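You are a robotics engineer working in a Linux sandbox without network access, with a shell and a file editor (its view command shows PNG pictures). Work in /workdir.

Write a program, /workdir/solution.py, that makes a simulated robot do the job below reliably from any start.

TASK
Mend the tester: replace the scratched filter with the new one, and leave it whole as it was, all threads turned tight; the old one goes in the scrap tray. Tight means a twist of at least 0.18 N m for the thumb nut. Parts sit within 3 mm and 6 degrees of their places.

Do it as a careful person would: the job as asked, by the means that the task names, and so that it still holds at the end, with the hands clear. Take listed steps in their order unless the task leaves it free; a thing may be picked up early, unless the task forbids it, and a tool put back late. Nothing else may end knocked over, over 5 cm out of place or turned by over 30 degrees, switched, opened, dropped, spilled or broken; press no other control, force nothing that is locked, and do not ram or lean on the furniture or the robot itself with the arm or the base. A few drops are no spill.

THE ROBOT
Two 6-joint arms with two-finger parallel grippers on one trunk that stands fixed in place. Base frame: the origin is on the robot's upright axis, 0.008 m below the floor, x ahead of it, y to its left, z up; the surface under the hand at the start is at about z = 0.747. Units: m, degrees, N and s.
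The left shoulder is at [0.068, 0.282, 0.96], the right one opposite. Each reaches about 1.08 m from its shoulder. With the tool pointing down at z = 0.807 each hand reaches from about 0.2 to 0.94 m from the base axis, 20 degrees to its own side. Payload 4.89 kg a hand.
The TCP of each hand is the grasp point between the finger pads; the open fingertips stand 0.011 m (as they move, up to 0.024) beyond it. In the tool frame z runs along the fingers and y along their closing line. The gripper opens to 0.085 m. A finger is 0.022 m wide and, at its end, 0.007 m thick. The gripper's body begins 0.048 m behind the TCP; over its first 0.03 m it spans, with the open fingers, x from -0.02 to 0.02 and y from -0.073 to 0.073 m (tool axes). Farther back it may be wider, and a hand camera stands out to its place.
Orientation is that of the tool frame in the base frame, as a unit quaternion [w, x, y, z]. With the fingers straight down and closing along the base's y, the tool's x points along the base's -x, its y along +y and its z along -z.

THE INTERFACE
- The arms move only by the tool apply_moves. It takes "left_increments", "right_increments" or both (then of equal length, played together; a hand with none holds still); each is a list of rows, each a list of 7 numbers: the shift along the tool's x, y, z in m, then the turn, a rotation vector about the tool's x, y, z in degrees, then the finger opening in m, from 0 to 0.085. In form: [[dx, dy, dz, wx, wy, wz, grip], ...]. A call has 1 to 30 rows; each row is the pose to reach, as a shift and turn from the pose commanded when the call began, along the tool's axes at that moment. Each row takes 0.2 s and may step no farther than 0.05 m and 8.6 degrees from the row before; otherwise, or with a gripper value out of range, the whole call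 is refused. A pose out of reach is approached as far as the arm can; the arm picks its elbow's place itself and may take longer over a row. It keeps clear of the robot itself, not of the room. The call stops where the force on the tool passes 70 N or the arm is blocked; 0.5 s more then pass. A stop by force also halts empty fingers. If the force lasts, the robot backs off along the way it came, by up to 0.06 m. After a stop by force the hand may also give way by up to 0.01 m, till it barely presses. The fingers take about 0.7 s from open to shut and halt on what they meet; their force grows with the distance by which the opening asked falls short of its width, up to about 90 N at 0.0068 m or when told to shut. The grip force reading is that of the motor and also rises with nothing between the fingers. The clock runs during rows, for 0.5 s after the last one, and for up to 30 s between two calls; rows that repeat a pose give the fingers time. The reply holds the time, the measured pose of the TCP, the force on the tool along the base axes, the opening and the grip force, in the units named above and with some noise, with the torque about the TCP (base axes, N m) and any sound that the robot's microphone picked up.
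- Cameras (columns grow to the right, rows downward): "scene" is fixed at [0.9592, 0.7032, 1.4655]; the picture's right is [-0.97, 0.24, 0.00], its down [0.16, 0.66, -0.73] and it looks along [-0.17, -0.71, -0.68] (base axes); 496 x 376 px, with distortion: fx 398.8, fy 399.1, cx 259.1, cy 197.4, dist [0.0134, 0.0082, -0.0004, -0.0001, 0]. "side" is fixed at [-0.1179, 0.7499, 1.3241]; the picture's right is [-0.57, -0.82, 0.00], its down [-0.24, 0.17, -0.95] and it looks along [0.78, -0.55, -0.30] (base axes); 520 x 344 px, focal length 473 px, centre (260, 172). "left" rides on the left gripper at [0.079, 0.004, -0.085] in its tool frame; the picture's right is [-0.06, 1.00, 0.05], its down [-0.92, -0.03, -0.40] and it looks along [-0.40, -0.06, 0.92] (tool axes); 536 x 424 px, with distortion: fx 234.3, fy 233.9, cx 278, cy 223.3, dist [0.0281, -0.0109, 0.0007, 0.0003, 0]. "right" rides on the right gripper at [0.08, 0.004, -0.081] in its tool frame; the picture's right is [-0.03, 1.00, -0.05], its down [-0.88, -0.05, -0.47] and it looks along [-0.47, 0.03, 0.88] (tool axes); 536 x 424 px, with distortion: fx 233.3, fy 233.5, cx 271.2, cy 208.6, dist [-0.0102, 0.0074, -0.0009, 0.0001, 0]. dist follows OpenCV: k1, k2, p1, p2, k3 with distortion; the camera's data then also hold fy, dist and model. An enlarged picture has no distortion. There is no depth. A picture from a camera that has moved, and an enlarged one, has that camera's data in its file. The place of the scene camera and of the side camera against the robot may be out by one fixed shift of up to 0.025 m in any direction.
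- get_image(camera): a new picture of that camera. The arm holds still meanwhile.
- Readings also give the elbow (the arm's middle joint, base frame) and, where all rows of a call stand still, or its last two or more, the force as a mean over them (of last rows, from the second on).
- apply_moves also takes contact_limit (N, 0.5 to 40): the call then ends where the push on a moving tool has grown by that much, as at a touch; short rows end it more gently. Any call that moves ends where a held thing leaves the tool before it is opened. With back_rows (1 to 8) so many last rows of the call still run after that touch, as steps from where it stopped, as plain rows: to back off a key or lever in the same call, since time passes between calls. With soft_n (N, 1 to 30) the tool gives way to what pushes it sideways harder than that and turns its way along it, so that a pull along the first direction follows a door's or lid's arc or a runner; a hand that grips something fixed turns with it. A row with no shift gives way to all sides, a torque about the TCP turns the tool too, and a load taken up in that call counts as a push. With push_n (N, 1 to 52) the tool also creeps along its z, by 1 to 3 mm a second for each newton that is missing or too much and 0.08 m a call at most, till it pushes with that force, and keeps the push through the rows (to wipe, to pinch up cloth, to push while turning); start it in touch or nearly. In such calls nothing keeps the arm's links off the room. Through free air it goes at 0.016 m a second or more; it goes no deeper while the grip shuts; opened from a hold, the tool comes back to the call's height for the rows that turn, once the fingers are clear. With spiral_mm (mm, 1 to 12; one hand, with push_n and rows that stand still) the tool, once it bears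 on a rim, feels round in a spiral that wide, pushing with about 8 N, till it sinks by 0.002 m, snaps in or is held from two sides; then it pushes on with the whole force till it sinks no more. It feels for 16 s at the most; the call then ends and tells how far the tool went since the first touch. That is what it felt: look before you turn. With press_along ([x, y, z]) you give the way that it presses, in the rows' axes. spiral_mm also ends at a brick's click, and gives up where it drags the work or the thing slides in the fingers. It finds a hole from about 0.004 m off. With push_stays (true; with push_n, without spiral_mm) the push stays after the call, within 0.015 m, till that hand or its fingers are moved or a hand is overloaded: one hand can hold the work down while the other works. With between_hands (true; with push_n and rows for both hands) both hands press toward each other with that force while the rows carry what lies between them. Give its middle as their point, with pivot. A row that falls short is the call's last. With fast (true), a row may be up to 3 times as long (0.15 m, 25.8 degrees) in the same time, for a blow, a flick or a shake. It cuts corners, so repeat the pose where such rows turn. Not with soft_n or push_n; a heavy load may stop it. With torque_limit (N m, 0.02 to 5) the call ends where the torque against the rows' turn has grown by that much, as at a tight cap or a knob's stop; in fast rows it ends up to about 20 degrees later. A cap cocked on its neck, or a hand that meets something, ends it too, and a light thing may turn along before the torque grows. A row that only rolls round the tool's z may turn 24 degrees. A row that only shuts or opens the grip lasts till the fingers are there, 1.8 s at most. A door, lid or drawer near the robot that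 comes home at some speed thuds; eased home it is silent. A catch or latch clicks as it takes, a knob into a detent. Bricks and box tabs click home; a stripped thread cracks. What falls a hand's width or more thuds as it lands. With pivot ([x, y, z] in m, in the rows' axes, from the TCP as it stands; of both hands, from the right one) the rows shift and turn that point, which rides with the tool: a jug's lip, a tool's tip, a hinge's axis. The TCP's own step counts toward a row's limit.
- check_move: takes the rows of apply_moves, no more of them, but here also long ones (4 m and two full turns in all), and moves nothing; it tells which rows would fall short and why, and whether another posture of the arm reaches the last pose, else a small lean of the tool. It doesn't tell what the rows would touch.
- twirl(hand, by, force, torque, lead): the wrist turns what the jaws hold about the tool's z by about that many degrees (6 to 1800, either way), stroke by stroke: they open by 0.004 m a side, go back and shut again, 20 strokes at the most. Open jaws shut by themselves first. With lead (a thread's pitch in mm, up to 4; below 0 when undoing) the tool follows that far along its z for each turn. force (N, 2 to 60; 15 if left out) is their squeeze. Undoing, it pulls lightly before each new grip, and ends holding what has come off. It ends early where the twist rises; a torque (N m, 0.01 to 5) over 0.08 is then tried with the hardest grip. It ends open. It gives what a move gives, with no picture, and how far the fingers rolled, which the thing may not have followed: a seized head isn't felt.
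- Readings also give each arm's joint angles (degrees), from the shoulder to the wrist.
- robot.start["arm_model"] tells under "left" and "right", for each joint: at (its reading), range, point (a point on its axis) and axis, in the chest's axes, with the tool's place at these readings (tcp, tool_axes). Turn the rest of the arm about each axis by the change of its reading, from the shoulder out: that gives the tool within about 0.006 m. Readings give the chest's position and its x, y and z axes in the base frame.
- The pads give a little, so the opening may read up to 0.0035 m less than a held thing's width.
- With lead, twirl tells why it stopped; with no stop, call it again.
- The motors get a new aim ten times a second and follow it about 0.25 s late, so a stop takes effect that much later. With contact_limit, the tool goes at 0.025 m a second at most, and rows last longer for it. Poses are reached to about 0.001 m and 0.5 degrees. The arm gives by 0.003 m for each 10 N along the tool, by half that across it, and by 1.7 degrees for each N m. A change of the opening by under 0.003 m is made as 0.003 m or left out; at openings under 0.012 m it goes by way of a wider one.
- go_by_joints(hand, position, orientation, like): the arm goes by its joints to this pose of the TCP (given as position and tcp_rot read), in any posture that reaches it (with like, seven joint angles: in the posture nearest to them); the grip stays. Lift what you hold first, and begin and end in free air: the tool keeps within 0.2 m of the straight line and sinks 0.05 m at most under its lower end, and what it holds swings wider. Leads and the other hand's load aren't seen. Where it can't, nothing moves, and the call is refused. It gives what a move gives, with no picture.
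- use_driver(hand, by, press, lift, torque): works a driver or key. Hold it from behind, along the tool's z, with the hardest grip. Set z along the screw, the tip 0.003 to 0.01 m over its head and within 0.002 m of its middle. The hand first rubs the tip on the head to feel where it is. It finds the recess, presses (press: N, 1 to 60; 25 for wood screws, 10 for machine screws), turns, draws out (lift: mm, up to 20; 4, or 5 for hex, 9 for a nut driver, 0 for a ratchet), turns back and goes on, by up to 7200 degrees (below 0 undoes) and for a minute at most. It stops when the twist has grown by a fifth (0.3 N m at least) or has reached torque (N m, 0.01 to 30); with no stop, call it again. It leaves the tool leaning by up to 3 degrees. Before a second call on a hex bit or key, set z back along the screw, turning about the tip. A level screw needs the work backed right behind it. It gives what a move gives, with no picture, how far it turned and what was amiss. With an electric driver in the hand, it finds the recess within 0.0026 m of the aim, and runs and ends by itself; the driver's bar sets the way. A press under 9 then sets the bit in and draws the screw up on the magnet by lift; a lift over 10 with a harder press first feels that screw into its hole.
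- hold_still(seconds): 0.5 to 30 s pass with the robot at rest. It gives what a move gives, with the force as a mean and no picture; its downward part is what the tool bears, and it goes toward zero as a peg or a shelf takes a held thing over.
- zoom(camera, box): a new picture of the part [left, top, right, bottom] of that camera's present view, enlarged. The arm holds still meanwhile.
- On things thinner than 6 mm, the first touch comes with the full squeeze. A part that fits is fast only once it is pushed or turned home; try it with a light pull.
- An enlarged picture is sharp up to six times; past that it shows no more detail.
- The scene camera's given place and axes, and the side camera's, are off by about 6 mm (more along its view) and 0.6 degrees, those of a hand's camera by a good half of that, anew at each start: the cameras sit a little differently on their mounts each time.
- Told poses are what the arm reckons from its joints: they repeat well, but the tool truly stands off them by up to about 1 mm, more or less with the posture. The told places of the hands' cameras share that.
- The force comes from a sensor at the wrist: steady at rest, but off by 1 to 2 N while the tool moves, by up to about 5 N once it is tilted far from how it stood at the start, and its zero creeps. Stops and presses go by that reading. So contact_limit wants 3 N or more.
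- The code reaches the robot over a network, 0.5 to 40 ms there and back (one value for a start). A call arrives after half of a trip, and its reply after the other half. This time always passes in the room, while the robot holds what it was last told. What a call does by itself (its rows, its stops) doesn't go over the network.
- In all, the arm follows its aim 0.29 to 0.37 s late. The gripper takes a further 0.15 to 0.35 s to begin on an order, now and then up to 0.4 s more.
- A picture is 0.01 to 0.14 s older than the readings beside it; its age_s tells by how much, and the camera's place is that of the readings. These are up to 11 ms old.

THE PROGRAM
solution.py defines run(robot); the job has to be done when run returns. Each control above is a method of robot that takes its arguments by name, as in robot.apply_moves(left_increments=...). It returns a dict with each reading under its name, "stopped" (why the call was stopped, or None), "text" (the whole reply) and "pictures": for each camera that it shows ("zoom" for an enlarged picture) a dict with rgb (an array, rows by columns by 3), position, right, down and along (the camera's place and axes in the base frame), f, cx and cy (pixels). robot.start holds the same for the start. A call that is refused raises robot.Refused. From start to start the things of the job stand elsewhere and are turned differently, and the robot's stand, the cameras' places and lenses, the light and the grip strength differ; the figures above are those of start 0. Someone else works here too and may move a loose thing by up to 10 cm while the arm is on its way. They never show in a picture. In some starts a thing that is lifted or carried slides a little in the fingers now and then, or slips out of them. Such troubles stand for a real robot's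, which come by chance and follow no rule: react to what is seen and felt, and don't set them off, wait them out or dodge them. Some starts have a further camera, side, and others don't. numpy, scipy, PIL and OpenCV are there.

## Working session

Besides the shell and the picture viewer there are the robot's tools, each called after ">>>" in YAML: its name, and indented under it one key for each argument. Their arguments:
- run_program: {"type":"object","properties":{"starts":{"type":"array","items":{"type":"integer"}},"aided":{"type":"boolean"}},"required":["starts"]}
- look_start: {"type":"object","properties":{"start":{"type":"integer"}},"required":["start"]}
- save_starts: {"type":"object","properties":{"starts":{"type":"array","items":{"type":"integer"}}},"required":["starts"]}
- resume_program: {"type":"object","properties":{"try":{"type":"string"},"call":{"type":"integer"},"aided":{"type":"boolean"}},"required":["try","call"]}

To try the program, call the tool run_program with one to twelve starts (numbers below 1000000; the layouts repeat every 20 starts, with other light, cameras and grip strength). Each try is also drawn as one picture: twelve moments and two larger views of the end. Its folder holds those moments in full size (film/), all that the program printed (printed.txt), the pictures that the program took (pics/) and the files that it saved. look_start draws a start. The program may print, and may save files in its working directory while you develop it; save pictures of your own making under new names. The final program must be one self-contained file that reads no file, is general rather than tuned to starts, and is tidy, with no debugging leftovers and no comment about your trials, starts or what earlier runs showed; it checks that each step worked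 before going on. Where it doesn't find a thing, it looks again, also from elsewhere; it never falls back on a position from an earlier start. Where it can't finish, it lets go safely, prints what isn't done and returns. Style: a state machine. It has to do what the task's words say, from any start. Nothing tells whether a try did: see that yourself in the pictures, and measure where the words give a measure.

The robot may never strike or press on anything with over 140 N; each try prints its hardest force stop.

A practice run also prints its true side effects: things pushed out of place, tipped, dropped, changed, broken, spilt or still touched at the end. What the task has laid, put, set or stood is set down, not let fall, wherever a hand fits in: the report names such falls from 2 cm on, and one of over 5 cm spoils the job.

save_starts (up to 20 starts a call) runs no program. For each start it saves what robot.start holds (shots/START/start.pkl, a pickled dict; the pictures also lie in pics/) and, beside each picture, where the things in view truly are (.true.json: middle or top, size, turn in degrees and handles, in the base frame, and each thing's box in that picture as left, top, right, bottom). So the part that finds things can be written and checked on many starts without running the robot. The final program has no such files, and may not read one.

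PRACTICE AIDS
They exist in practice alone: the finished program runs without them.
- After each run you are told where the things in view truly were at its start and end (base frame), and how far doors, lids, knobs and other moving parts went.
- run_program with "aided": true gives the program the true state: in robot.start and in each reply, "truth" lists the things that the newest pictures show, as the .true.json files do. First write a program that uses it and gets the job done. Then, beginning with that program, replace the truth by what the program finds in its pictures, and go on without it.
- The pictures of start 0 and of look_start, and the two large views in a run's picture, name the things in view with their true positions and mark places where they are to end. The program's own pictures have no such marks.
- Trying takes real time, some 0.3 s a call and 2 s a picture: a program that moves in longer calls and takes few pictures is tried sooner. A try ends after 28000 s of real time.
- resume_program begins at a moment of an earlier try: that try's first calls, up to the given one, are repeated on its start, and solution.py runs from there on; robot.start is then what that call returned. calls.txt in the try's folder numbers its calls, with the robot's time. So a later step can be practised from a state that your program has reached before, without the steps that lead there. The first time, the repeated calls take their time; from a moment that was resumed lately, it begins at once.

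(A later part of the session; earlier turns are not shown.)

```bash
cd /workdir; for d in runs/015_*; do echo $d; grep "^DROP\|TROUBLE\|Error" $d/log.txt | sed 's/DROP //; s/  */ /g'; done
```

```text
runs/015_start0
thumb nut from [0.795 0.165 0.899] to [0.816, 0.06, 0.77] h 14 tilt 90 base [ 65. -54. 14.] board [ 20. -77. 14.] 65
thumb nut from [0.789 0.157 0.9 ] to [0.792, 0.16, 0.765] h 9 tilt 0 base [-34. -99. 9.] board [-88. -96. 9.] 124
eyepiece bridge from [0.823 0.297 0.911] to [0.826, 0.288, 0.777] h 22 tilt 0 base [-175. -91. 22.] board [-221. -51. 22.] 154
spacer tube from [0.779 0.166 0.917] to [0.827, 0.192, 0.766] h 10 tilt 90 base [-75. -70. 10.] board [-120. -57. 10.] 184
spacer tube from [0.779 0.166 0.917] to [0.775, 0.113, 0.766] h 10 tilt 90 base [ 19. -107. 10.] board [ -39. -117. 10.] 214
stage plate from [0.854 0.192 0.905] to [0.708, 0.112, 0.751] h -6 tilt 0 base [ 34. -177. -6.] board [ -43. -188. -6.] 244
scratched filter from [ 0.902 -0.12 0.921] to [0.895, -0.072, 0.763] h 7 tilt 0 base [187. 57. 7.] board [165. -2. 7.] 286
TROUBLE the new filter is not where it was
runs/015_start1
thumb nut from [0.883 0.169 0.89 ] to [0.873, 0.167, 0.754] h 7 tilt 0 base [-58. 81. 7.] board [-74. 58. 7.] 78
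thumb nut from [0.875 0.058 0.889] to [0.882, 0.054, 0.867] h 129 tilt 90 base [ 49. 22. 129.] board [ 30. -7. 129.] 152
eyepiece bridge from [0.712 0.215 0.901] to [0.722, 0.178, 0.765] h 19 tilt 0 base [-159. -45. 19.] board [-180. -67. 19.] 182
spacer tube from [0.732 0.113 0.908] to [0.952, -0.386, 0.005] h -801 tilt 90 base [ 484. -184. -801.] board [ 458. -227. -801.] 212
spacer tube from [0.721 0.111 0.907] to [0.753, 0.095, 0.772] h 27 tilt 0 base [-66. -68. 27.] board [-88. -93. 27.] 242
stage plate from [0.711 0.215 0.895] to [0.763, 0.219, 0.76] h 14 tilt 0 base [-170. 17. 14.] board [-189. -5. 14.] 272
scratched filter from [ 0.903 -0.02 0.912] to [0.926, 0.007, 0.752] h 5 tilt 0 base [119. 33. 5.] board [99. 1. 5.] 315
AttributeError: 'NoneType' object has no attribute 'raised'
runs/015_start10
thumb nut from [ 0.721 -0.084 0.906] to [0.744, -0.141, 0.757] h 14 tilt 90 base [149. -41. 14.] board [129. -8. 14.] 68
thumb nut from [ 0.717 -0.101 0.886] to [0.729, -0.098, 0.751] h 8 tilt 0 base [110. -67. 8.] board [ 90. -33. 8.] 130
eyepiece bridge from [0.793 0.148 0.898] to [0.73, 0.137, 0.754] h 11 tilt 180 base [-124. -129. 11.] board [-146. -89. 11.] 160
spacer tube from [ 0.734 -0.083 0.905] to [0.708, -0.045, 0.753] h 10 tilt 90 base [ 63. -103. 10.] board [ 42. -67. 10.] 190
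spacer tube from [ 0.712 -0.112 0.905] to [0.71, -0.114, 0.771] h 29 tilt 0 base [131. -82. 29.] board [110. -48. 29.] 220
stage plate from [0.8 0.099 0.893] to [0.772, 0.059, 0.765] h 22 tilt 138 base [-58. -66. 22.] board [-78. -28. 22.] 250
scratched filter from [ 0.733 -0.278 0.908] to [0.728, -0.271, 0.754] h 11 tilt 180 base [283. -22. 11.] board [264. 8. 11.] 292
new filter from [ 0.784 -0.187 0.877] to [0.785, -0.187, 0.75] h 7 tilt 0 base [184. 12. 7.] board [166. 45. 7.] 320
runs/015_start12
thumb nut from [ 0.673 -0.101 0.894] to [0.607, -0.184, 0.76] h 9 tilt 180 base [-187. 75. 9.] board [-83. 100. 9.] 71
thumb nut from [0.726 0.011 0.913] to [0.721, 0.01, 0.879] h 130 tilt 150 base [ 35. 15. 130.] board [134. 26. 130.] 138
eyepiece bridge from [ 0.641 -0.015 0.905] to [0.56, 0.01, 0.751] h 0 tilt 180 base [ -8. 173. -0.] board [101. 187. -0.] 168
spacer tube from [0.639 0.015 0.914] to [0.638, 0.015, 0.779] h 28 tilt 0 base [17. 98. 28.] board [122. 110. 28.] 198
spacer tube from [0.65 0.017 0.913] to [0.677, 0.073, 0.761] h 10 tilt 90 base [85. 76. 10.] board [188. 83. 10.] 228
stage plate from [ 0.641 -0.016 0.899] to [0.603, -0.015, 0.764] h 13 tilt 179 base [-22. 125. 13.] board [ 85. 139. 13.] 258
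scratched filter from [ 0.71 -0.147 0.916] to [0.74, -0.218, 0.758] h 7 tilt 0 base [-185. -65. 7.] board [-90. -39. 7.] 291
new filter from [ 0.726 -0.027 0.914] to [0.743, -0.047, 0.793] h 42 tilt 0 base [-16. -22. 42.] board [82. -7. 42.] 319
runs/015_start14
thumb nut from [0.685 0.06 0.911] to [0.691, 0.069, 0.757] h 8 tilt 0 base [ -4. -75. 8.] board [62. -8. 8.] 64
thumb nut from [0.728 0.03 0.891] to [0.654, -0.003, 0.757] h 8 tilt 0 base [ 51. -136. 8.] board [130. -54. 8.] 130
eyepiece bridge from [0.629 0.316 0.904] to [0.655, 0.267, 0.766] h 17 tilt 5 base [-206. -37. 17.] board [-144. -20. 17.] 160
spacer tube from [0.672 0.034 0.911] to [0.674, 0.037, 0.776] h 27 tilt 0 base [ 21. -102. 27.] board [ 92. -29. 27.] 190
spacer tube from [0.672 0.034 0.911] to [0.698, 0.033, 0.776] h 27 tilt 0 base [ 33. -81. 27.] board [99. -5. 27.] 220
stage plate from [0.693 0.209 0.898] to [0.743, 0.158, 0.79] h 42 tilt 8 base [-70. 8. 42.] board [-22. 56. 42.] 250
TROUBLE the fingers met something on the way to the scratched filter
runs/015_start15
thumb nut from [0.676 0.089 0.884] to [0.652, 0.063, 0.749] h 8 tilt 180 base [-26. -59. 8.] board [-88. -43. 8.] 78
thumb nut from [0.616 0.049 0.883] to [0.655, -0.049, 0.749] h 8 tilt 180 base [ 90. -60. 8.] board [ 28. -48. 8.] 140
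eyepiece bridge from [0.677 0.11 0.895] to [0.529, 0.068, 0.746] h 5 tilt 8 base [ -36. -187. 5.] board [-101. -170. 5.] 170
spacer tube from [0.588 0.066 0.902] to [0.606, 0.037, 0.75] h 10 tilt 90 base [ -1. -109. 10.] board [-64. -93. 10.] 200
spacer tube from [0.65 0.024 0.903] to [0.637, -0.021, 0.75] h 10 tilt 90 base [ 60. -78. 10.] board [ -2. -64. 10.] 230
stage plate from [0.667 0.13 0.889] to [0.598, 0.146, 0.753] h 13 tilt 173 base [-114. -113. 13.] board [-178. -94. 13.] 260
scratched filter from [ 0.755 -0.088 0.905] to [0.744, -0.132, 0.747] h 6 tilt 180 base [179. 29. 6.] board [119. 39. 6.] 302
new filter from [0.797 0.028 0.794] to [0.793, 0.027, 0.747] h 6 tilt 0 base [16. 85. 6.] board [-42. 100. 6.] 330
runs/015_start5
thumb nut from [0.818 0.031 0.914] to [0.544, 0.137, 0.755] h 4 tilt 90 base [ -91. -304. 4.] board [ -80. -312. 4.] 82
thumb nut from [ 0.843 -0.007 0.894] to [0.69, -0.196, 0.749] h -2 tilt 180 base [ 253. -173. -2.] board [ 277. -218. -2.] 152
eyepiece bridge from [0.789 0.265 0.906] to [0.803, 0.221, 0.768] h 17 tilt 4 base [-164. -38. 17.] board [-123. -39. 17.] 182
spacer tube from [0.748 0.176 0.913] to [0.559, 0.116, 0.75] h -1 tilt 90 base [ -69. -290. -1.] board [ -57. -300. -1.] 212
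spacer tube from [0.795 0.092 0.913] to [0.651, 0.051, 0.75] h -1 tilt 90 base [ 1. -200. -1.] board [ 23. -218. -1.] 242
stage plate from [0.772 0.325 0.9 ] to [0.781, 0.307, 0.775] h 24 tilt 8 base [-253. -56. 24.] board [-213. -48. 24.] 272
TROUBLE the scratched filter is not where it was
runs/015_start9
thumb nut from [0.83 0.064 0.902] to [0.728, 0.034, 0.756] h -4 tilt 0 base [ 72. -152. -4.] board [ 28. -151. -4.] 71
thumb nut from [0.827 0.005 0.901] to [0.834, 0.009, 0.767] h 8 tilt 0 base [ 95. -39. 8.] board [ 74. -44. 8.] 133
eyepiece bridge from [0.775 0.289 0.913] to [0.789, 0.268, 0.778] h 20 tilt 0 base [-181. -96. 20.] board [-207. -44. 20.] 163
spacer tube from [0.746 0.155 0.92 ] to [0.785, 0.154, 0.785] h 27 tilt 0 base [-59. -96. 27.] board [-88. -69. 27.] 193
spacer tube from [0.807 0.098 0.92 ] to [0.724, 0.056, 0.763] h 4 tilt 77 base [ 48. -158. 4.] board [ 4. -151. 4.] 223
stage plate from [0.781 0.278 0.908] to [0.808, 0.24, 0.794] h 37 tilt 3 base [-152. -75. 37.] board [-174. -29. 37.] 253
scratched filter from [ 0.892 -0.085 0.905] to [0.886, -0.034, 0.765] h 6 tilt 0 base [138. 16. 6.] board [128. 3. 6.] 295
new filter from [ 0.922 -0.079 0.895] to [0.928, -0.076, 0.765] h 6 tilt 0 base [181. 63. 6.] board [180. 40. 6.] 323
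```

```bash
cd /workdir && wc -l src/*.py && cat src/a_arm.py src/b_shapes.py
```

```text
  231 src/a_arm.py
  240 src/b_shapes.py
  273 src/c_vision.py
   35 src/d_hand.py
  168 src/e_bench.py
  132 src/f_plan.py
  395 src/g_job.py
 1474 total
"""Replace the scratched filter of the lens tester and put the tester together again."""
from dataclasses import dataclass, replace
from enum import Enum, auto
from functools import cached_property, lru_cache
from itertools import islice

import cv2
import numpy as np
from scipy.spatial.transform import Rotation

MM = 0.001
UP = np.array([0.0, 0.0, 1.0])
FINGERS_DOWN = np.diag([-1.0, 1.0, -1.0])


# ---------------------------------------------------------------- geometry

def turn(vector):
    """Rotation matrix of a rotation vector in degrees."""
    return cv2.Rodrigues(np.radians(np.asarray(vector, float)))[0]


def turn_vector(matrix):
    return Rotation.from_matrix(matrix).as_rotvec(degrees=True)


def heading(degrees):
    return np.array([np.cos(np.radians(degrees)), np.sin(np.radians(degrees)), 0.0])


def bearing(vector):
    return float(np.degrees(np.arctan2(vector[1], vector[0])))


def wrap(degrees, period=360.0):
    return (degrees + period / 2) % period - period / 2


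def norm(vector):
    return float(np.linalg.norm(vector))


def unit(vectors):
    return vectors / np.maximum(np.linalg.norm(vectors, axis=-1, keepdims=True), 1e-12)


def swing(start, end):
    """The shortest rotation vector that takes one direction to another."""
    axis = np.cross(start, end)
    angle = np.degrees(np.arctan2(norm(axis), np.dot(start, end)))
    return (unit(axis) if norm(axis) > 1e-9 else heading(0)) * angle


class Pose:
    """A rigid placement: a position p and a rotation matrix R."""

    def __init__(self, p=(0, 0, 0), R=None):
        self.p = np.array(p, float)
        self.R = np.eye(3) if R is None else np.array(R, float)

    def __matmul__(self, other):
        return Pose(self.p + self.R @ other.p, self.R @ other.R)

    def __call__(self, points):
        return np.asarray(points, float) @ self.R.T + self.p

    def inverse(self):
        return Pose(-self.R.T @ self.p, self.R.T)

    def moved(self, shift):
        return Pose(self.p + shift, self.R)

    def raised(self, height):
        return self.moved(UP * height)

    def at_height(self, z):
        return self.raised(z - self.p[2])

    @property
    def yaw(self):
        return bearing(self.R[:, 0])

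    @property
    def tilt(self):
        return norm(swing(UP, self.R[:, 2]))


def level(position, yaw=0.0):
    return Pose(position, turn(UP * yaw))


def hand_axes(roll, lean=(0, 0, 0)):
    """Tool axes: fingers down, rolled about the vertical, then leant by a rotation vector."""
    return turn(lean) @ turn(UP * roll) @ FINGERS_DOWN


def fingertip(opening):
    """How far the fingertips stand beyond the TCP; they swing on an arc."""
    return float(np.sqrt(0.0575 ** 2 - (opening / 2 - 0.0057) ** 2) - 0.033)


# ---------------------------------------------------------------- the arms

class Trouble(Exception):
    """A step did not work; the state machine looks again and repeats it."""


class Link:
    """The robot, with its latest readings."""

    def __init__(self, robot):
        self.robot = robot
        self.readings = dict(robot.start)

    def call(self, control, **arguments):
        try:
            reply = getattr(self.robot, control)(**arguments)
        except self.robot.Refused as refusal:
            raise Trouble(f"{control} was refused: {refusal}") from None
        self.readings.update(reply)
        return reply


class Arm:
    """One arm: what it can reach, and its moves."""

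    OPEN = 0.085
    ROLL_LIMIT = 168.0

    def __init__(self, link, side):
        self.link, self.side = link, side
        self.sign = 1.0 if side == "left" else -1.0
        model = link.readings["arm_model"][side]
        points = np.array(model["point"])
        across = np.array(model["axis"][1])
        flat = points - np.outer(points @ across, across)
        self.shoulder = points[0] + link.readings["chest position"]
        self.length = norm(flat[3] - flat[1]) + norm(flat[4] - flat[3])
        self.wrist_link = norm(flat[6] - flat[5] - np.dot(flat[6] - flat[5], model["axis"][6]) * np.array(model["axis"][6]))
        self.side_offset = float((points[5] - points[0]) @ across)
        self.hand_length = abs(float((model["tcp"] - points[5]) @ model["axis"][6]))
        self.opening = self.OPEN
        self.aim = self.pose     # the commanded pose, from which rows are reckoned

    def reading(self, name):
        return self.link.readings[f"{self.side}_{name}"]

    @property
    def pose(self):
        w, x, y, z = self.reading("tcp_rot")
        return Pose(self.reading("position"), Rotation.from_quat([x, y, z, w]).as_matrix())

    @property
    def width(self):
        return self.reading("width")

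    def arm_bearing(self, pose):
        """Direction of the arm's plane, and the wrist's distance and height in it."""
        wrist = pose.p - self.hand_length * pose.R[:, 2] - self.shoulder
        distance = np.sqrt(max(wrist[0] ** 2 + wrist[1] ** 2 - self.side_offset ** 2, 1e-6))
        return bearing(wrist) - np.degrees(np.arctan2(self.side_offset, distance)), distance, wrist[2]

    def slack(self, pose):
        """How much farther the arm could stretch at this pose; below zero it is out of reach."""
        direction, distance, height = self.arm_bearing(pose)
        outward = unit(np.array([-pose.R[2, 2], pose.R[:, 2] @ heading(direction)]))
        return self.length - norm(np.array([distance, height]) - self.wrist_link * outward)

    def posture(self, pose):
        """The pose's roll against the arm's plane, and its lean."""
        lean = swing(-UP, pose.R[:, 2])
        roll = bearing((turn(-lean) @ pose.R @ FINGERS_DOWN)[:, 0])
        return wrap(roll - self.arm_bearing(pose)[0]), lean

    def reaches(self, pose, spare=3 * MM):
        return self.slack(pose) > spare and abs(self.posture(pose)[0]) <= self.ROLL_LIMIT + 1

    def play(self, rows, **options):
        """Play rows of shift and turn; returns why the arm stopped short, or None."""
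        rows = [[float(value) for value in row] + [float(self.opening)] for row in rows]
        stopped = self.link.call("apply_moves", **{f"{self.side}_increments": rows}, **options)["stopped"]
        self.aim = self.pose if stopped else self.aim @ Pose(rows[-1][:3], turn(rows[-1][3:6]))
        return stopped

    def within_reach(self, pose, spare=3 * MM):
        """The pose, drawn back toward the shoulder as far as it takes."""
        for _ in range(6):
            pose = pose.moved(-heading(self.arm_bearing(pose)[0]) * 1.1 * max(spare - self.slack(pose), 0.0))
        return pose

    def line(self, start, goal, step, degrees=7.5):
        """Poses along a straight line that ease in and out and never pass the wrist's stops."""
        one, two = (np.r_[pose.p, self.posture(pose)[0] + self.arm_bearing(pose)[0], self.posture(pose)[1]]
                    for pose in (start, goal))
        rows = max(norm((two - one)[:3]) / step, norm((two - one)[3:]) / degrees)
        speed = np.ones(int(np.ceil(rows + 1.0)) if rows > 0.5 else 1)
        speed[[0, -1]] = 0.5
        points = one + np.outer(np.cumsum(speed) / speed.sum(), two - one)
        return [Pose(point[:3], hand_axes(point[3], point[4:])) for point in points]

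    def move(self, goal, step=0.04, rest=0, **options):
        """Go straight to the pose; returns why the arm stopped short, or None."""
        path = self.line(self.aim, goal, step) + [goal] * rest
        for first in range(0, len(path), 30):
            steps = [self.aim.inverse() @ pose for pose in path[first:first + 30]]
            stopped = self.play([np.r_[s.p, turn_vector(s.R)] for s in steps], **options)
            if stopped:
                return stopped
        if norm(self.reading("contact_force")) < 3.0:
            error = self.aim.inverse() @ self.pose
            share = 0.25 if norm(error.p) < 3 * MM else 1.0
            self.aim = self.aim @ Pose(share * error.p, turn(share * turn_vector(error.R)))
        return None

    def push(self, distance):
        """Shift along the tool's axis and come to rest; against something, each mm makes about 3 N."""
        return self.play([[0, 0, distance, 0, 0, 0]] * 2)

    def roll(self, degrees, advance=0.0, step=23.5, **options):
        """Roll about the tool's axis (clockwise from behind) while advancing along it."""
        count = max(int(np.ceil(abs(degrees) / step)), 1)
        return self.play([np.array([0, 0, advance, 0, 0, degrees]) * (i + 1) / count for i in range(count)], **options)

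    def grip(self, opening):
        self.opening = float(np.clip(opening, 0.0, self.OPEN))
        return self.play([np.zeros(6)])

    def feel(self, rows=3):
        """The mean force on the tool at rest."""
        self.play([np.zeros(6)] * rows)
        return np.array(self.reading("mean force"))


# ---------------------------------------------------------------- shapes

@dataclass
class Solid:
    """An upright box (half sizes a, b) or, without b, a cylinder of radius a; in mm."""
    paint: str
    z0: float
    z1: float
    a: float
    b: float = None
    x: float = 0.0
    y: float = 0.0
    chamfer: float = 0.0

    def outline(self, spacing, fewest=28):
        """Points round the footprint and their outward normals."""
        if self.b is None:
            angles = np.linspace(0, 2 * np.pi, max(fewest, int(9 * self.a / spacing)), endpoint=False)
            normals = np.c_[np.cos(angles), np.sin(angles)]
            return normals * self.a + [self.x, self.y], normals
        points, normals = [], []
        for normal, length in (((1, 0), self.b), ((-1, 0), self.b), ((0, 1), self.a), ((0, -1), self.a)):
            count = max(2, int(2 * length / spacing))
            along = (2 * np.arange(count) + 1) / count - 1
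            points.append((normal + np.outer(along, normal[::-1])) * [self.a, self.b])
            normals.append(np.tile(normal, (count, 1)))
        return np.vstack(points) + [self.x, self.y], np.vstack(normals).astype(float)

    @cached_property
    def hull(self):
        """Points all over the outside, to measure clearances with."""
        ring, _ = self.outline(max(9.0, self.a / 10) if self.b else 18.0, 14)
        if self.b:
            ring = np.vstack([ring, [(self.x + i * self.a, self.y + k * self.b) for i in (-1, 1) for k in (-1, 1)]])
        return np.vstack([lifted(ring, z) for z in np.linspace(self.z0, self.z1, 2 + int((self.z1 - self.z0) / 20))])

    @cached_property
    def cores(self):
        """Plain solids that block the sight as this one does."""
        cut = self.chamfer
        return [replace(self, z0=self.z0 + cut, z1=self.z1 - cut), replace(self, a=self.a - 1.6 * cut)] if cut else [self]

    def beside(self, points):
        """Signed distance from the footprint."""
        x, y = points[..., 0] - self.x, points[..., 1] - self.y
        if self.b is None:
            return np.hypot(x, y) - self.a
        return corner_distance(np.abs(x) - self.a, np.abs(y) - self.b)

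    def distance(self, points):
        return corner_distance(self.beside(points), np.maximum(self.z0 - points[..., 2], points[..., 2] - self.z1))

    def crossing(self, eye, rays, skin):
        """Where the rays enter and leave the solid, as shares of their length."""
        enter, leave = np.zeros(len(rays)), np.ones(len(rays))
        slabs = [(2, self.z0, self.z1)]
        if self.b is None:
            offset = eye[:2] - [self.x, self.y]
            square = np.maximum((rays[:, :2] ** 2).sum(1), 1e-9)
            middle = -(rays[:, :2] @ offset) / square
            half = np.sqrt(np.maximum(middle ** 2 - (offset @ offset - (self.a - skin) ** 2) / square, 0))
            enter, leave = np.maximum(enter, middle - half), np.minimum(leave, middle + half)
        else:
            slabs += [(0, self.x - self.a, self.x + self.a), (1, self.y - self.b, self.y + self.b)]
        for axis, low, high in slabs:
            along = np.where(np.abs(rays[:, axis]) < 1e-9, 1e-9, rays[:, axis])
            one, two = (low + skin - eye[axis]) / along, (high - skin - eye[axis]) / along
            enter, leave = np.maximum(enter, np.minimum(one, two)), np.minimum(leave, np.maximum(one, two))
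        return enter, leave


def corner_distance(one, two):
    return np.hypot(np.maximum(one, 0), np.maximum(two, 0)) + np.minimum(np.maximum(one, two), 0)


def lifted(points, z):
    return np.c_[points, np.full(len(points), float(z))]


class Shape:
    """Solids less holes, with points along its edges and on its faces."""

    def __init__(self, solids, holes=(), spacing=2.0, rough=0.15):
        self.solids, self.holes = list(solids), list(holes)
        self.spacing, self.rough = spacing, rough     # between its edge points; by which its true edges may be off
        self.round = all(solid.b is None for solid in self.solids)
        self.height = max(solid.z1 for solid in self.solids)

    def distance(self, points):
        return np.min([solid.distance(points) for solid in self.solids], axis=0)

    def contains(self, points):
        inside = self.distance(points) < 0
        for hole in self.holes:
            inside &= hole.distance(points) > 0
        return inside

    @cached_property
    def rims(self):
        """The level edges: points, tangents, and the way from each to the foot of its wall."""
        points, tangents, walls = [], [], []
        for solid in self.solids + self.holes:
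            outline, normals = solid.outline(self.spacing)
            for z, inward in ((solid.z0, UP), (solid.z1, -UP)):
                ring, out = lifted(outline, z), lifted(normals, 0)
                filled = sum(self.contains(ring + 0.2 * (i * out + k * UP)).astype(int) for i in (-1, 1) for k in (-1, 1))
                edge = filled % 2 == 1
                points.append(ring[edge] + inward * solid.chamfer)
                tangents.append(np.cross(UP, out)[edge])
                walls.append(np.tile(UP * (solid.z0 - z), (edge.sum(), 1)))
        return np.vstack(points), np.vstack(tangents), np.vstack(walls)

    def flanks(self, eye):
        """Points on the upright edges, and on the cylinders' outlines as the eye sees them."""
        points = [np.zeros((0, 3))]
        for solid in self.solids:
            offset = eye[:2] - [solid.x, solid.y]
            if solid.b is not None:
                feet = [(i * solid.a, k * solid.b) for i in (-1, 1) for k in (-1, 1)]
            elif norm(offset) > 1.5 * solid.a:
                spread = np.degrees(np.arccos(solid.a / norm(offset)))
                feet = [heading(bearing(offset) + side * spread)[:2] * solid.a for side in (-1, 1)]
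            else:
                continue
            heights = np.arange(solid.z0 + 1.5, solid.z1 - 1.4, self.spacing)
            points += [np.outer(heights, UP) + [solid.x + x, solid.y + y, 0] for x, y in feet]
        return np.vstack(points)

    @cached_property
    def faces(self):
        """Points on the faces, away from their edges, and the paint of each."""
        points, paints = [], []
        for solid in self.solids:
            outline, _ = solid.outline(3 * self.spacing, 4)
            middle = np.array([solid.x, solid.y])
            rings = [lifted(middle + (outline - middle) * share, z) for share in (0.3, 0.6, 0.9) for z in (solid.z0, solid.z1)]
            rings += [lifted(outline, z) for z in np.arange(solid.z0 + 3, solid.z1 - 2, 10)]
            found = np.vstack(rings)
            for hole in self.holes:
                found = found[(hole.beside(found) > 1.0) | (found[:, 2] < hole.z0) | (found[:, 2] > hole.z1)]
            points.append(found)
            paints += [solid.paint] * len(found)
        return np.vstack(points), np.array(paints)

    @cached_property
    def hull(self):
        return np.vstack([solid.hull for solid in self.solids])

    def hides(self, eye, points, skin):
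        rays = points - eye
        hidden = np.zeros(len(points), bool)
        for core in (core for solid in self.solids for core in solid.cores):
            enter, leave = core.crossing(eye, rays, skin)
            hit = leave > enter
            for hole in self.holes if hit.any() else ():
                hit &= np.maximum(*(hole.distance(eye + rays * t[:, None]) for t in (enter, leave))) > max(skin, 0)
            hidden |= hit
        return hidden


@dataclass(eq=False)
class Body:
    """A thing in the room: a shape, placed and scaled."""
    name: str
    shape: Shape
    pose: Pose
    scale: float = 1.0
    skin: float = 0.12     # how deep, in mm, a ray may graze it and still pass

    @property
    def mm(self):
        return self.scale * MM

    @property
    def middle(self):
        return self.place(UP * self.shape.height / 2)

    def place(self, points):
        return self.pose(np.asarray(points, float) * self.mm)

    def local(self, points):
        return (points - self.pose.p) @ self.pose.R / self.mm

    def distance(self, points):
        return self.shape.distance(self.local(points)) * self.mm

    def at(self, pose):
        return replace(self, pose=pose)


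# The kit's proportions, in mm for studs 120 mm apart; its true size is measured at each start.
STUD, STUD_TOP = 60.0, 128.0
BLOCK_TOP, POCKET_FLOOR, STAGE_SEAT, TUBE_SEAT, BRIDGE_SEAT, NUT_SEAT = 36.0, 32.3, 44.6, 52.7, 108.0, 116.0
BOARD_THICKNESS, RAIL_HEIGHT, TRAY_FLOOR = 11.0, 10.0, 4.0
MAT_LENGTH, MAT_WIDTH, RAILS = 356.5, 126.5, (-187.0, -277.0)


def at_studs(solid):
    return [replace(solid, x=x) for x in (-STUD, STUD)]


BASE = Shape([Solid("white", 0, BLOCK_TOP, 80, 45), *at_studs(Solid("metal", BLOCK_TOP, STAGE_SEAT, 9)),
              *at_studs(Solid("metal", STAGE_SEAT, STUD_TOP, 4, chamfer=1))],
             [Solid("", POCKET_FLOOR, BLOCK_TOP, 26.5)], spacing=2.5)
NEW_FILTER, OLD_FILTER = (Shape([Solid("black", 0, 12, 26, chamfer=1), Solid(glass, 4, 8, 20.9)],
                                [Solid("", 8.1, 12, 21.1), Solid("", 0, 3.9, 21.1)]) for glass in ("black", "brass"))
STAGE = Shape([Solid("blue", 0, 8, 75, 28)], [Solid("", 0, 8, 21.2), *at_studs(Solid("", 0, 8, 5))], spacing=2.5)
TUBE = Shape([Solid("metal", 0, 55, 9)], [Solid("", 0, 55, 5)], spacing=1.5)
BRIDGE = Shape([Solid("black", 0, 8, 75, 28), Solid("metal", 8, 20, 25)],
               [Solid("", 0, 20, 20.4), *at_studs(Solid("", 0, 8, 5))], spacing=2.5)
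NUT = Shape([Solid("brass", 4.8, 15, 13.5), Solid("brass", 0, 4.8, 8)], [Solid("", 0, 15, 4.2)], spacing=1.5)
TRAY = Shape([Solid("red", 0, TRAY_FLOOR, 48, 48),
              *(Solid("red", TRAY_FLOOR, 21, 1.5, 48, x=side) for side in (-46.5, 46.5)),
              *(Solid("red", TRAY_FLOOR, 21, 45, 1.5, y=side) for side in (-46.5, 46.5))], spacing=4.0, rough=1.3)
MAT = Shape([Solid("green", -BOARD_THICKNESS, 0, MAT_LENGTH, MAT_WIDTH)], spacing=8.0, rough=1.0)
BOARD = Shape([*MAT.solids,
               *(Solid("white", 0, RAIL_HEIGHT, 5, 95, x=x, y=-4) for x in RAILS),
               *(Solid("white", 0, 15, 3.7, x=x, y=-81) for x in (-40, 40))], spacing=8.0, rough=1.0)
TABLE = Shape([Solid("", -30, -BOARD_THICKNESS, 900, 900)])
LEAFLET = Shape([Solid("", 0, 320, MAT_LENGTH, 20, y=20)])


@lru_cache(maxsize=None)
def hand_shape(opening, camera=True):
    """The gripper with its camera and wrist in the tool's frame, for an opening in mm."""
    tip, half = fingertip(opening * MM) / MM, opening / 2

    def pair(z0, z1, a, inner, outer):
        return [Solid("", z0, z1, a, (outer - inner) / 2, y=side * (outer + inner) / 2) for side in (-1, 1)]

    return Shape([*pair(tip - 38, tip, 11, half, half + 7.5),
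                  *pair(tip - 38, tip - 5, 8, half + 7.5, half + 15),
                  *pair(tip - 60, tip - 36, 19.5, half - 6, half + 32),
                  Solid("", -95, -58, 19.5, max(63.0, half + 31)),
                  *pair(-58, tip - 60, 19.5, max(half - 22, 4), max(56.0, half + 32)),
                  Solid("", -290, -86, 42),
                  Solid("", -165, -100, 14, 24, x=-52),
                  *[Solid("", -130, -86, 34, 24, x=74)] * camera])
```

```bash
cd /workdir && cat src/c_vision.py src/d_hand.py
```

```text
# ---------------------------------------------------------------- seeing

def ramp(values, low, high):
    return np.clip((values - low) / (high - low), 0, 1)


class View:
    """A picture without distortion, its camera, its edges and its paints."""

    BINS = 12

    def __init__(self, picture, mount=None, near=()):
        self.near = list(near)     # the hand and its load, where they were for this picture
        self.told = Pose(picture["position"], Rotation.from_matrix(
            np.column_stack([picture[axis] for axis in ("right", "down", "along")])).as_matrix())
        self.camera = self.told @ (mount or Pose())
        self.f = float(picture["f"])
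        self.centre = np.array([picture["cx"], picture["cy"]]) - 0.5
        rgb = np.ascontiguousarray(picture["rgb"]).astype(np.float32)
        if "dist" in picture:
            ideal = np.array([[self.f, 0, self.centre[0]], [0, self.f, self.centre[1]], [0, 0, 1]])
            real = ideal.copy()
            real[1, 1] = picture["fy"]
            maps = cv2.initUndistortRectifyMap(real, np.array(picture["dist"], float), None, ideal,
                                               rgb.shape[1::-1], cv2.CV_32FC1)
            rgb = cv2.remap(rgb, *maps, cv2.INTER_LINEAR, borderMode=cv2.BORDER_REPLICATE)
        self.rgb = rgb
        self.size = np.array(rgb.shape[1::-1])
        smooth = cv2.GaussianBlur(np.log(rgb + 25), (0, 0), 0.9)
        self.slopes = [cv2.Sobel(smooth, cv2.CV_32F, *order, scale=1 / 8) for order in ((1, 0), (0, 1))]
        self.faint = max(2.6 * float(np.median(np.linalg.norm(self.slopes[0], axis=2))), 0.012)

    def project(self, points, camera=None):
        camera = camera or self.camera
        seen = (points - camera.p) @ camera.R
        return self.f * seen[..., :2] / np.maximum(seen[..., 2:], 0.01) + self.centre

    def ground(self, pixels, z):
        """Where the pixels' rays meet the level z."""
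        rays = lifted((pixels - self.centre) / self.f, 1) @ self.camera.R.T
        return self.camera.p + rays * ((z - self.camera.p[2]) / np.minimum(rays[:, 2:], -0.05))

    def frames(self, pixels, margin=3):
        return np.all((pixels > margin) & (pixels < self.size - 1 - margin), axis=-1)

    def pixels_per_metre(self, point):
        return self.f / max((point - self.camera.p) @ self.camera.R[:, 2], 0.03)

    def shows(self, points, body, others):
        """Which points of the body are in the picture and not hidden."""
        shown = self.frames(self.project(points))
        for other, skin in [(body, 0.12), *((other, other.skin) for other in others)]:
            if other is not None and shown.any():
                shown[shown] = ~other.shape.hides(other.local(self.camera.p), other.local(points[shown]), skin)
        return shown

    def edges_of(self, body, others):
        """The body's edges that this view can show: points and tangents in the body's frame."""
        rims, tangents, walls = body.shape.rims
        flanks = body.shape.flanks(body.local(self.camera.p))
        points = np.vstack([rims, flanks])
        tangents = np.vstack([tangents, np.tile(UP, (len(flanks), 1))])
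        shown = self.shows(body.place(points), body, others)
        feet = body.place(rims + walls)
        wall = np.linalg.norm(self.project(feet) - self.project(body.place(rims)), axis=1)
        shown[:len(rims)] &= ~((wall > 0.01) & (wall < 4) & self.shows(feet, body, []))
        return points[shown], tangents[shown]

    def normals(self, points, tangents):
        along = unit(self.project(points + tangents * 0.1 * MM) - self.project(points))
        return along[..., ::-1] * [-1, 1]

    def crossings(self, pixels, normals, reach):
        """Edges met along each normal: their offsets, and their weights (zero where there is none)."""
        steps = np.arange(-reach - 1, reach + 2)
        at = (pixels[:, None] + normals[:, None] * steps[:, None]).astype(np.float32)
        du, dv = (cv2.remap(slope, at[..., 0], at[..., 1], cv2.INTER_LINEAR) for slope in self.slopes)
        nu, nv = normals[:, 0, None, None], normals[:, 1, None, None]
        across, along = np.linalg.norm(du * nu + dv * nv, axis=2), np.linalg.norm(du * nv - dv * nu, axis=2)
        before, here, after = across[:, :-2], across[:, 1:-1], across[:, 2:]
        peak = (here > before) & (here >= after) & (here > self.faint) & (here > 1.7 * along[:, 1:-1])
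        offsets = steps[1:-1] + np.clip(0.5 * (before - after) / np.minimum(before - 2 * here + after, -1e-9), -0.5, 0.5)
        return offsets, peak * here / (here + 3 * self.faint)

    @cached_property
    def edge_maps(self):
        """Edge strength from 0 to 1, for each direction of the normal."""
        du, dv = self.slopes
        uu, uv, vv = (du * du).sum(2), (du * dv).sum(2), (dv * dv).sum(2)
        strength = np.maximum(np.sqrt(np.hypot(uu - vv, 2 * uv)) - self.faint, 0)
        strength *= (strength / np.maximum(cv2.dilate(strength, np.ones((3, 3))), 1e-6)) ** 6
        angle = 0.5 * np.arctan2(2 * uv, uu - vv)
        return [(strength / (strength + 2 * self.faint) * np.cos(angle - np.pi * k / self.BINS) ** 16).astype(np.float32)
                for k in range(self.BINS)]

    def near_edges(self, slop):
        """The edge maps, widened so that they forgive a miss of so many pixels."""
        disc = cv2.getStructuringElement(cv2.MORPH_ELLIPSE, (2 * int(round(slop)) + 1,) * 2)
        return np.array([cv2.GaussianBlur(cv2.dilate(edges, disc), (0, 0), max(slop / 2, 0.5)) for edges in self.edge_maps])

    @cached_property
    def paints(self):
        """For each paint, how much each pixel looks like it, from 0 to 1."""
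        red, green, blue = np.moveaxis(np.log(cv2.GaussianBlur(self.rgb, (0, 0), 1.2) + 8), 2, 0)
        warm, cool = red - green, blue - green
        light = (red + green + blue) / 3
        light = light - np.percentile(light, 75)
        grey = ramp(np.abs(warm), 0.32, 0.2) * ramp(np.abs(cool + 0.05), 0.5, 0.3)
        glint = 0.8 * ramp(np.exp(np.minimum(red, green)), 230, 250)
        return {"green": ramp(warm, 0.02, -0.12) * ramp(cool, -0.02, -0.12),
                "blue": ramp(blue - red, 0.2, 0.4) * ramp(cool, 0.0, 0.12),
                "red": ramp(warm, 0.42, 0.65),
                "brass": np.maximum(ramp(cool, -0.2, -0.5) * ramp(warm, -0.2, -0.05) * ramp(warm, 0.75, 0.55), glint),
                "black": ramp(light, -0.1, -0.6) * ramp(np.abs(warm), 0.5, 0.3),
                "white": grey * ramp(light, -0.8, -0.2),
                "metal": 0.6 + 0.4 * grey}

    def lookup(self, image, pixels, *layer):
        u, v = np.moveaxis(np.clip(np.rint(pixels), 0, self.size - 1).astype(int), -1, 0)
        return image[(*layer, v, u)] * self.frames(pixels, 0)


@dataclass
class Match:
    """How well a body fits the pictures."""
    body: Body
    edges: float = 0.0     # share of its visible edges that the pictures show
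    paint: float = 0.0     # share of its visible faces that have the right colour
    seen: float = 0.0      # share of its edges that nothing else hides

    @property
    def score(self):
        return self.edges * (0.5 + 0.5 * self.paint) * min(1.0, 0.4 + self.seen)

    @property
    def good(self):
        return self.edges > 0.42 and self.paint > 0.5 and self.seen > 0.2


def judge(body, views, others):
    hits, colours, free = [], [], 0
    for view in views:
        blocking = others + view.near
        points, tangents = view.edges_of(body, blocking)
        rims = body.shape.rims[0]
        free = max(free, len(points) / max((~body.shape.hides(body.local(view.camera.p), rims, 0.12)).sum(), 1))
        if len(points):
            world = body.place(points)
            offsets, weights = view.crossings(view.project(world), view.normals(world, tangents @ body.pose.R.T), 3)
            within = 0.8 + body.shape.rough * MM * view.pixels_per_metre(body.middle)
            hits.append(((weights > 0) & (np.abs(offsets) < within)).any(1))
        faces, paints = body.shape.faces
        shown = view.shows(body.place(faces), body, blocking)
        colours += [view.lookup(view.paints[paint], view.project(body.place(faces[shown & (paints == paint)])))
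                    for paint in set(paints[shown])]
    if not hits or not colours:
        return Match(body)
    return Match(body, float(np.concatenate(hits).mean()), float(np.concatenate(colours).mean()), min(float(free), 1.0))


def fit(build, spread, views, others, capture=1.5 * MM):
    """Fit a model to the edges in the pictures.

    build(x) gives the bodies and a correction of the cameras for the parameters x, which are
    expected within spread of zero. Returns the best x.
    """
    axes = np.diag(spread)[np.flatnonzero(spread)]
    x = np.zeros(len(axes))
    for width in (capture, capture / 2, capture / 4, 0.0, 0.0):
        bodies, mount = build(x @ axes)
        nudged = [build(x @ axes + 1e-3 * axis) for axis in axes]
        rows = []
        for view in views:
            for i, body in enumerate(bodies):
                points, tangents = view.edges_of(body, bodies[:i] + bodies[i + 1:] + others + view.near)
                if not len(points):
                    continue
                pixels = view.project(body.place(points), view.camera @ mount)
                normals = view.normals(body.place(points), tangents @ body.pose.R.T)
                sigma = max(max(width, body.shape.rough * MM) * view.pixels_per_metre(body.middle), 0.9)
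                slope = [((view.project(b[i].place(points), view.camera @ m) - pixels) * normals).sum(1) for b, m in nudged]
                rows.append((np.array(slope).T * 1e3, *view.crossings(pixels, normals, int(3 * sigma) + 2), sigma))
        step = np.zeros(len(x))
        for _ in range(6):
            normal, pull = np.eye(len(x)), -x
            for slope, offsets, weights, sigma in rows:
                odds = weights * np.exp(-0.5 * ((offsets - (slope @ step)[:, None]) / sigma) ** 2)
                total = odds.sum(1)
                aim = (odds * offsets).sum(1) / np.maximum(total, 1e-12)
                weight = total / (total + 0.3) / (2 * sigma) ** 2
                normal = normal + slope.T @ (slope * weight[:, None])
                pull = pull + slope.T @ (aim * weight)
            step = np.linalg.solve(normal, pull)
        x = x + step
    return x @ axes


def nudge(body, x):
    """The body shifted by x[:3] and turned about its middle by x[3:6]."""
    R, middle = turn(x[3:6]), body.middle
    return body.at(Pose(middle + x[:3] + R @ (body.pose.p - middle), R @ body.pose.R))


def refine(body, views, others, spread, capture=1.5 * MM):
    x = fit(lambda x: ([nudge(body, x)], Pose()), spread, views, others, capture)
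    return judge(nudge(body, x), views, others)


def rate(bodies, views, shifts, yaws, slop, others=None, keep=4):
    """The likeliest placements of the bodies, shifted and turned as one about the first one's origin.

    With others given, the bodies are taken to be near where they are thought to be, and all that the
    views show of them there counts; else only what is seen from straight above.
    """
    origin = bodies[0].pose.p
    turns = np.array([turn(UP * yaw) for yaw in yaws])
    shift_of, turn_of = (grid.ravel() for grid in np.meshgrid(np.arange(len(shifts)), np.arange(len(yaws))))

    def placed(points, chosen):
        return ((points - origin) @ turns.transpose(0, 2, 1))[turn_of[chosen]] + (origin + shifts[shift_of[chosen]])[:, None]

    def thinned(count, *arrays):
        arrays = [np.concatenate(array) for array in arrays]
        picks = np.unique(np.linspace(0, len(arrays[0]) - 1, count).astype(int)) if len(arrays[0]) else []
        return [array[picks] for array in arrays]

    def samples(view):
        eye = view.camera.p if others is not None else origin + 5 * UP
        parts = []
        for body in bodies:
            flanks = body.shape.flanks(body.local(eye))
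            edges = body.place(np.vstack([body.shape.rims[0], flanks]))
            tangents = np.vstack([body.shape.rims[1], np.tile(UP, (len(flanks), 1))]) @ body.pose.R.T
            faces, paints = body.place(body.shape.faces[0]), body.shape.faces[1]
            blocking = bodies + (others + view.near if others is not None else [])
            e, f = (~np.any([b.shape.hides(b.local(eye), b.local(p), b.skin) for b in blocking], axis=0) for p in (edges, faces))
            parts.append((edges[e], tangents[e], faces[f], paints[f]))
        edges, tangents, faces, paints = zip(*parts)
        return thinned(110, edges, tangents) + thinned(24, faces, paints)

    sampled = [(view, *samples(view)) for view in views]
    sampled = [entry for entry in sampled if len(entry[1]) and len(entry[3])]
    colour = np.zeros(len(shift_of))
    for chunk in np.array_split(np.arange(len(colour)), 1 + len(colour) // 20000):
        for view, _, _, faces, paints in sampled:
            for paint in set(paints):
                colour[chunk] += view.lookup(view.paints[paint], view.project(placed(faces[paints == paint], chunk))).sum(1) / len(paints)
    chosen = np.argsort(-colour)[:30000]
    score = 0.5 * colour[chosen]
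    for view, edges, tangents, _, _ in sampled:
        maps = view.near_edges(slop * view.pixels_per_metre(origin + shifts.mean(0)))
        for chunk in np.array_split(np.arange(len(chosen)), 1 + len(chosen) // 4000):
            pixels = view.project(placed(edges, chosen[chunk]))
            along = view.project(placed(edges + tangents * MM, chosen[chunk])) - pixels
            layer = np.rint(np.arctan2(along[..., 0], -along[..., 1]) / np.pi * View.BINS).astype(int) % View.BINS
            score[chunk] += view.lookup(maps, pixels, layer).mean(1)
    found = []
    while len(found) < keep and score.max() > 0:
        best = chosen[np.argmax(score)]
        R = turns[turn_of[best]]
        found.append(Pose(origin + shifts[shift_of[best]] - R @ origin, R))
        close = np.linalg.norm(shifts[shift_of[chosen]] - shifts[shift_of[best]], axis=1) < 5 * slop
        score[close & (np.abs(wrap(np.array(yaws)[turn_of[chosen]] - yaws[turn_of[best]])) < 15)] = 0
    return found


def disc(radius, step, heights=(0.0,)):
    """A grid of level shifts within a radius, at each of the heights."""
    ticks = np.arange(-int(radius / step), int(radius / step) + 1) * step
    grid = np.array([(x, y) for x in ticks for y in ticks if np.hypot(x, y) <= radius])
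    return np.vstack([lifted(grid, z) for z in heights])


class Hand(Arm):
    """An arm with its camera and the part that it holds."""

    def __init__(self, link, side):
        super().__init__(link, side)
        self.mount, self.calibrated = Pose(), False     # how the camera truly sits, against its told place
        self.load, self.hold = None, None               # the held part, and its pose in the tool's frame
        self.first_view = self.view(link.readings["pictures"][side])
        self.bracket = self.pose.inverse() @ self.first_view.told
        self.home = Pose([0.40, self.sign * 0.39, 1.08], FINGERS_DOWN)

    def view(self, picture):
        return View(picture, self.mount, [Body("hand", hand_shape(round(self.width / MM), False), self.pose, skin=-2)])

    def look(self, points=None):
        """A new picture: the whole view, or the part of it that frames the points."""
        if self.load:
            self.load.pose = self.pose @ self.hold
        if points is not None:
            size = self.first_view.size
            pixels = np.clip(self.first_view.project(points, self.pose @ self.bracket @ self.mount), 0, size)
            low, high = pixels.min(0) - 14, pixels.max(0) + 14
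            share = max(((high - low) / size).max(), 0.2)
            if share < 0.85:
                corner = np.clip((low + high - size * share) / 2, 0, size * (1 - share))
                box = [int(edge) for edge in np.r_[corner, corner + size * share]]
                return self.view(self.link.call("zoom", camera=self.side, box=box)["pictures"]["zoom"])
        return self.view(self.link.call("get_image", camera=self.side)["pictures"][self.side])

    def bodies(self, pose):
        """The hand and its load as they would stand at this pose."""
        hand = Body("hand", hand_shape(round(self.width / MM)), pose)
        return [hand, self.load.at(pose @ self.hold)] if self.load else [hand]
```

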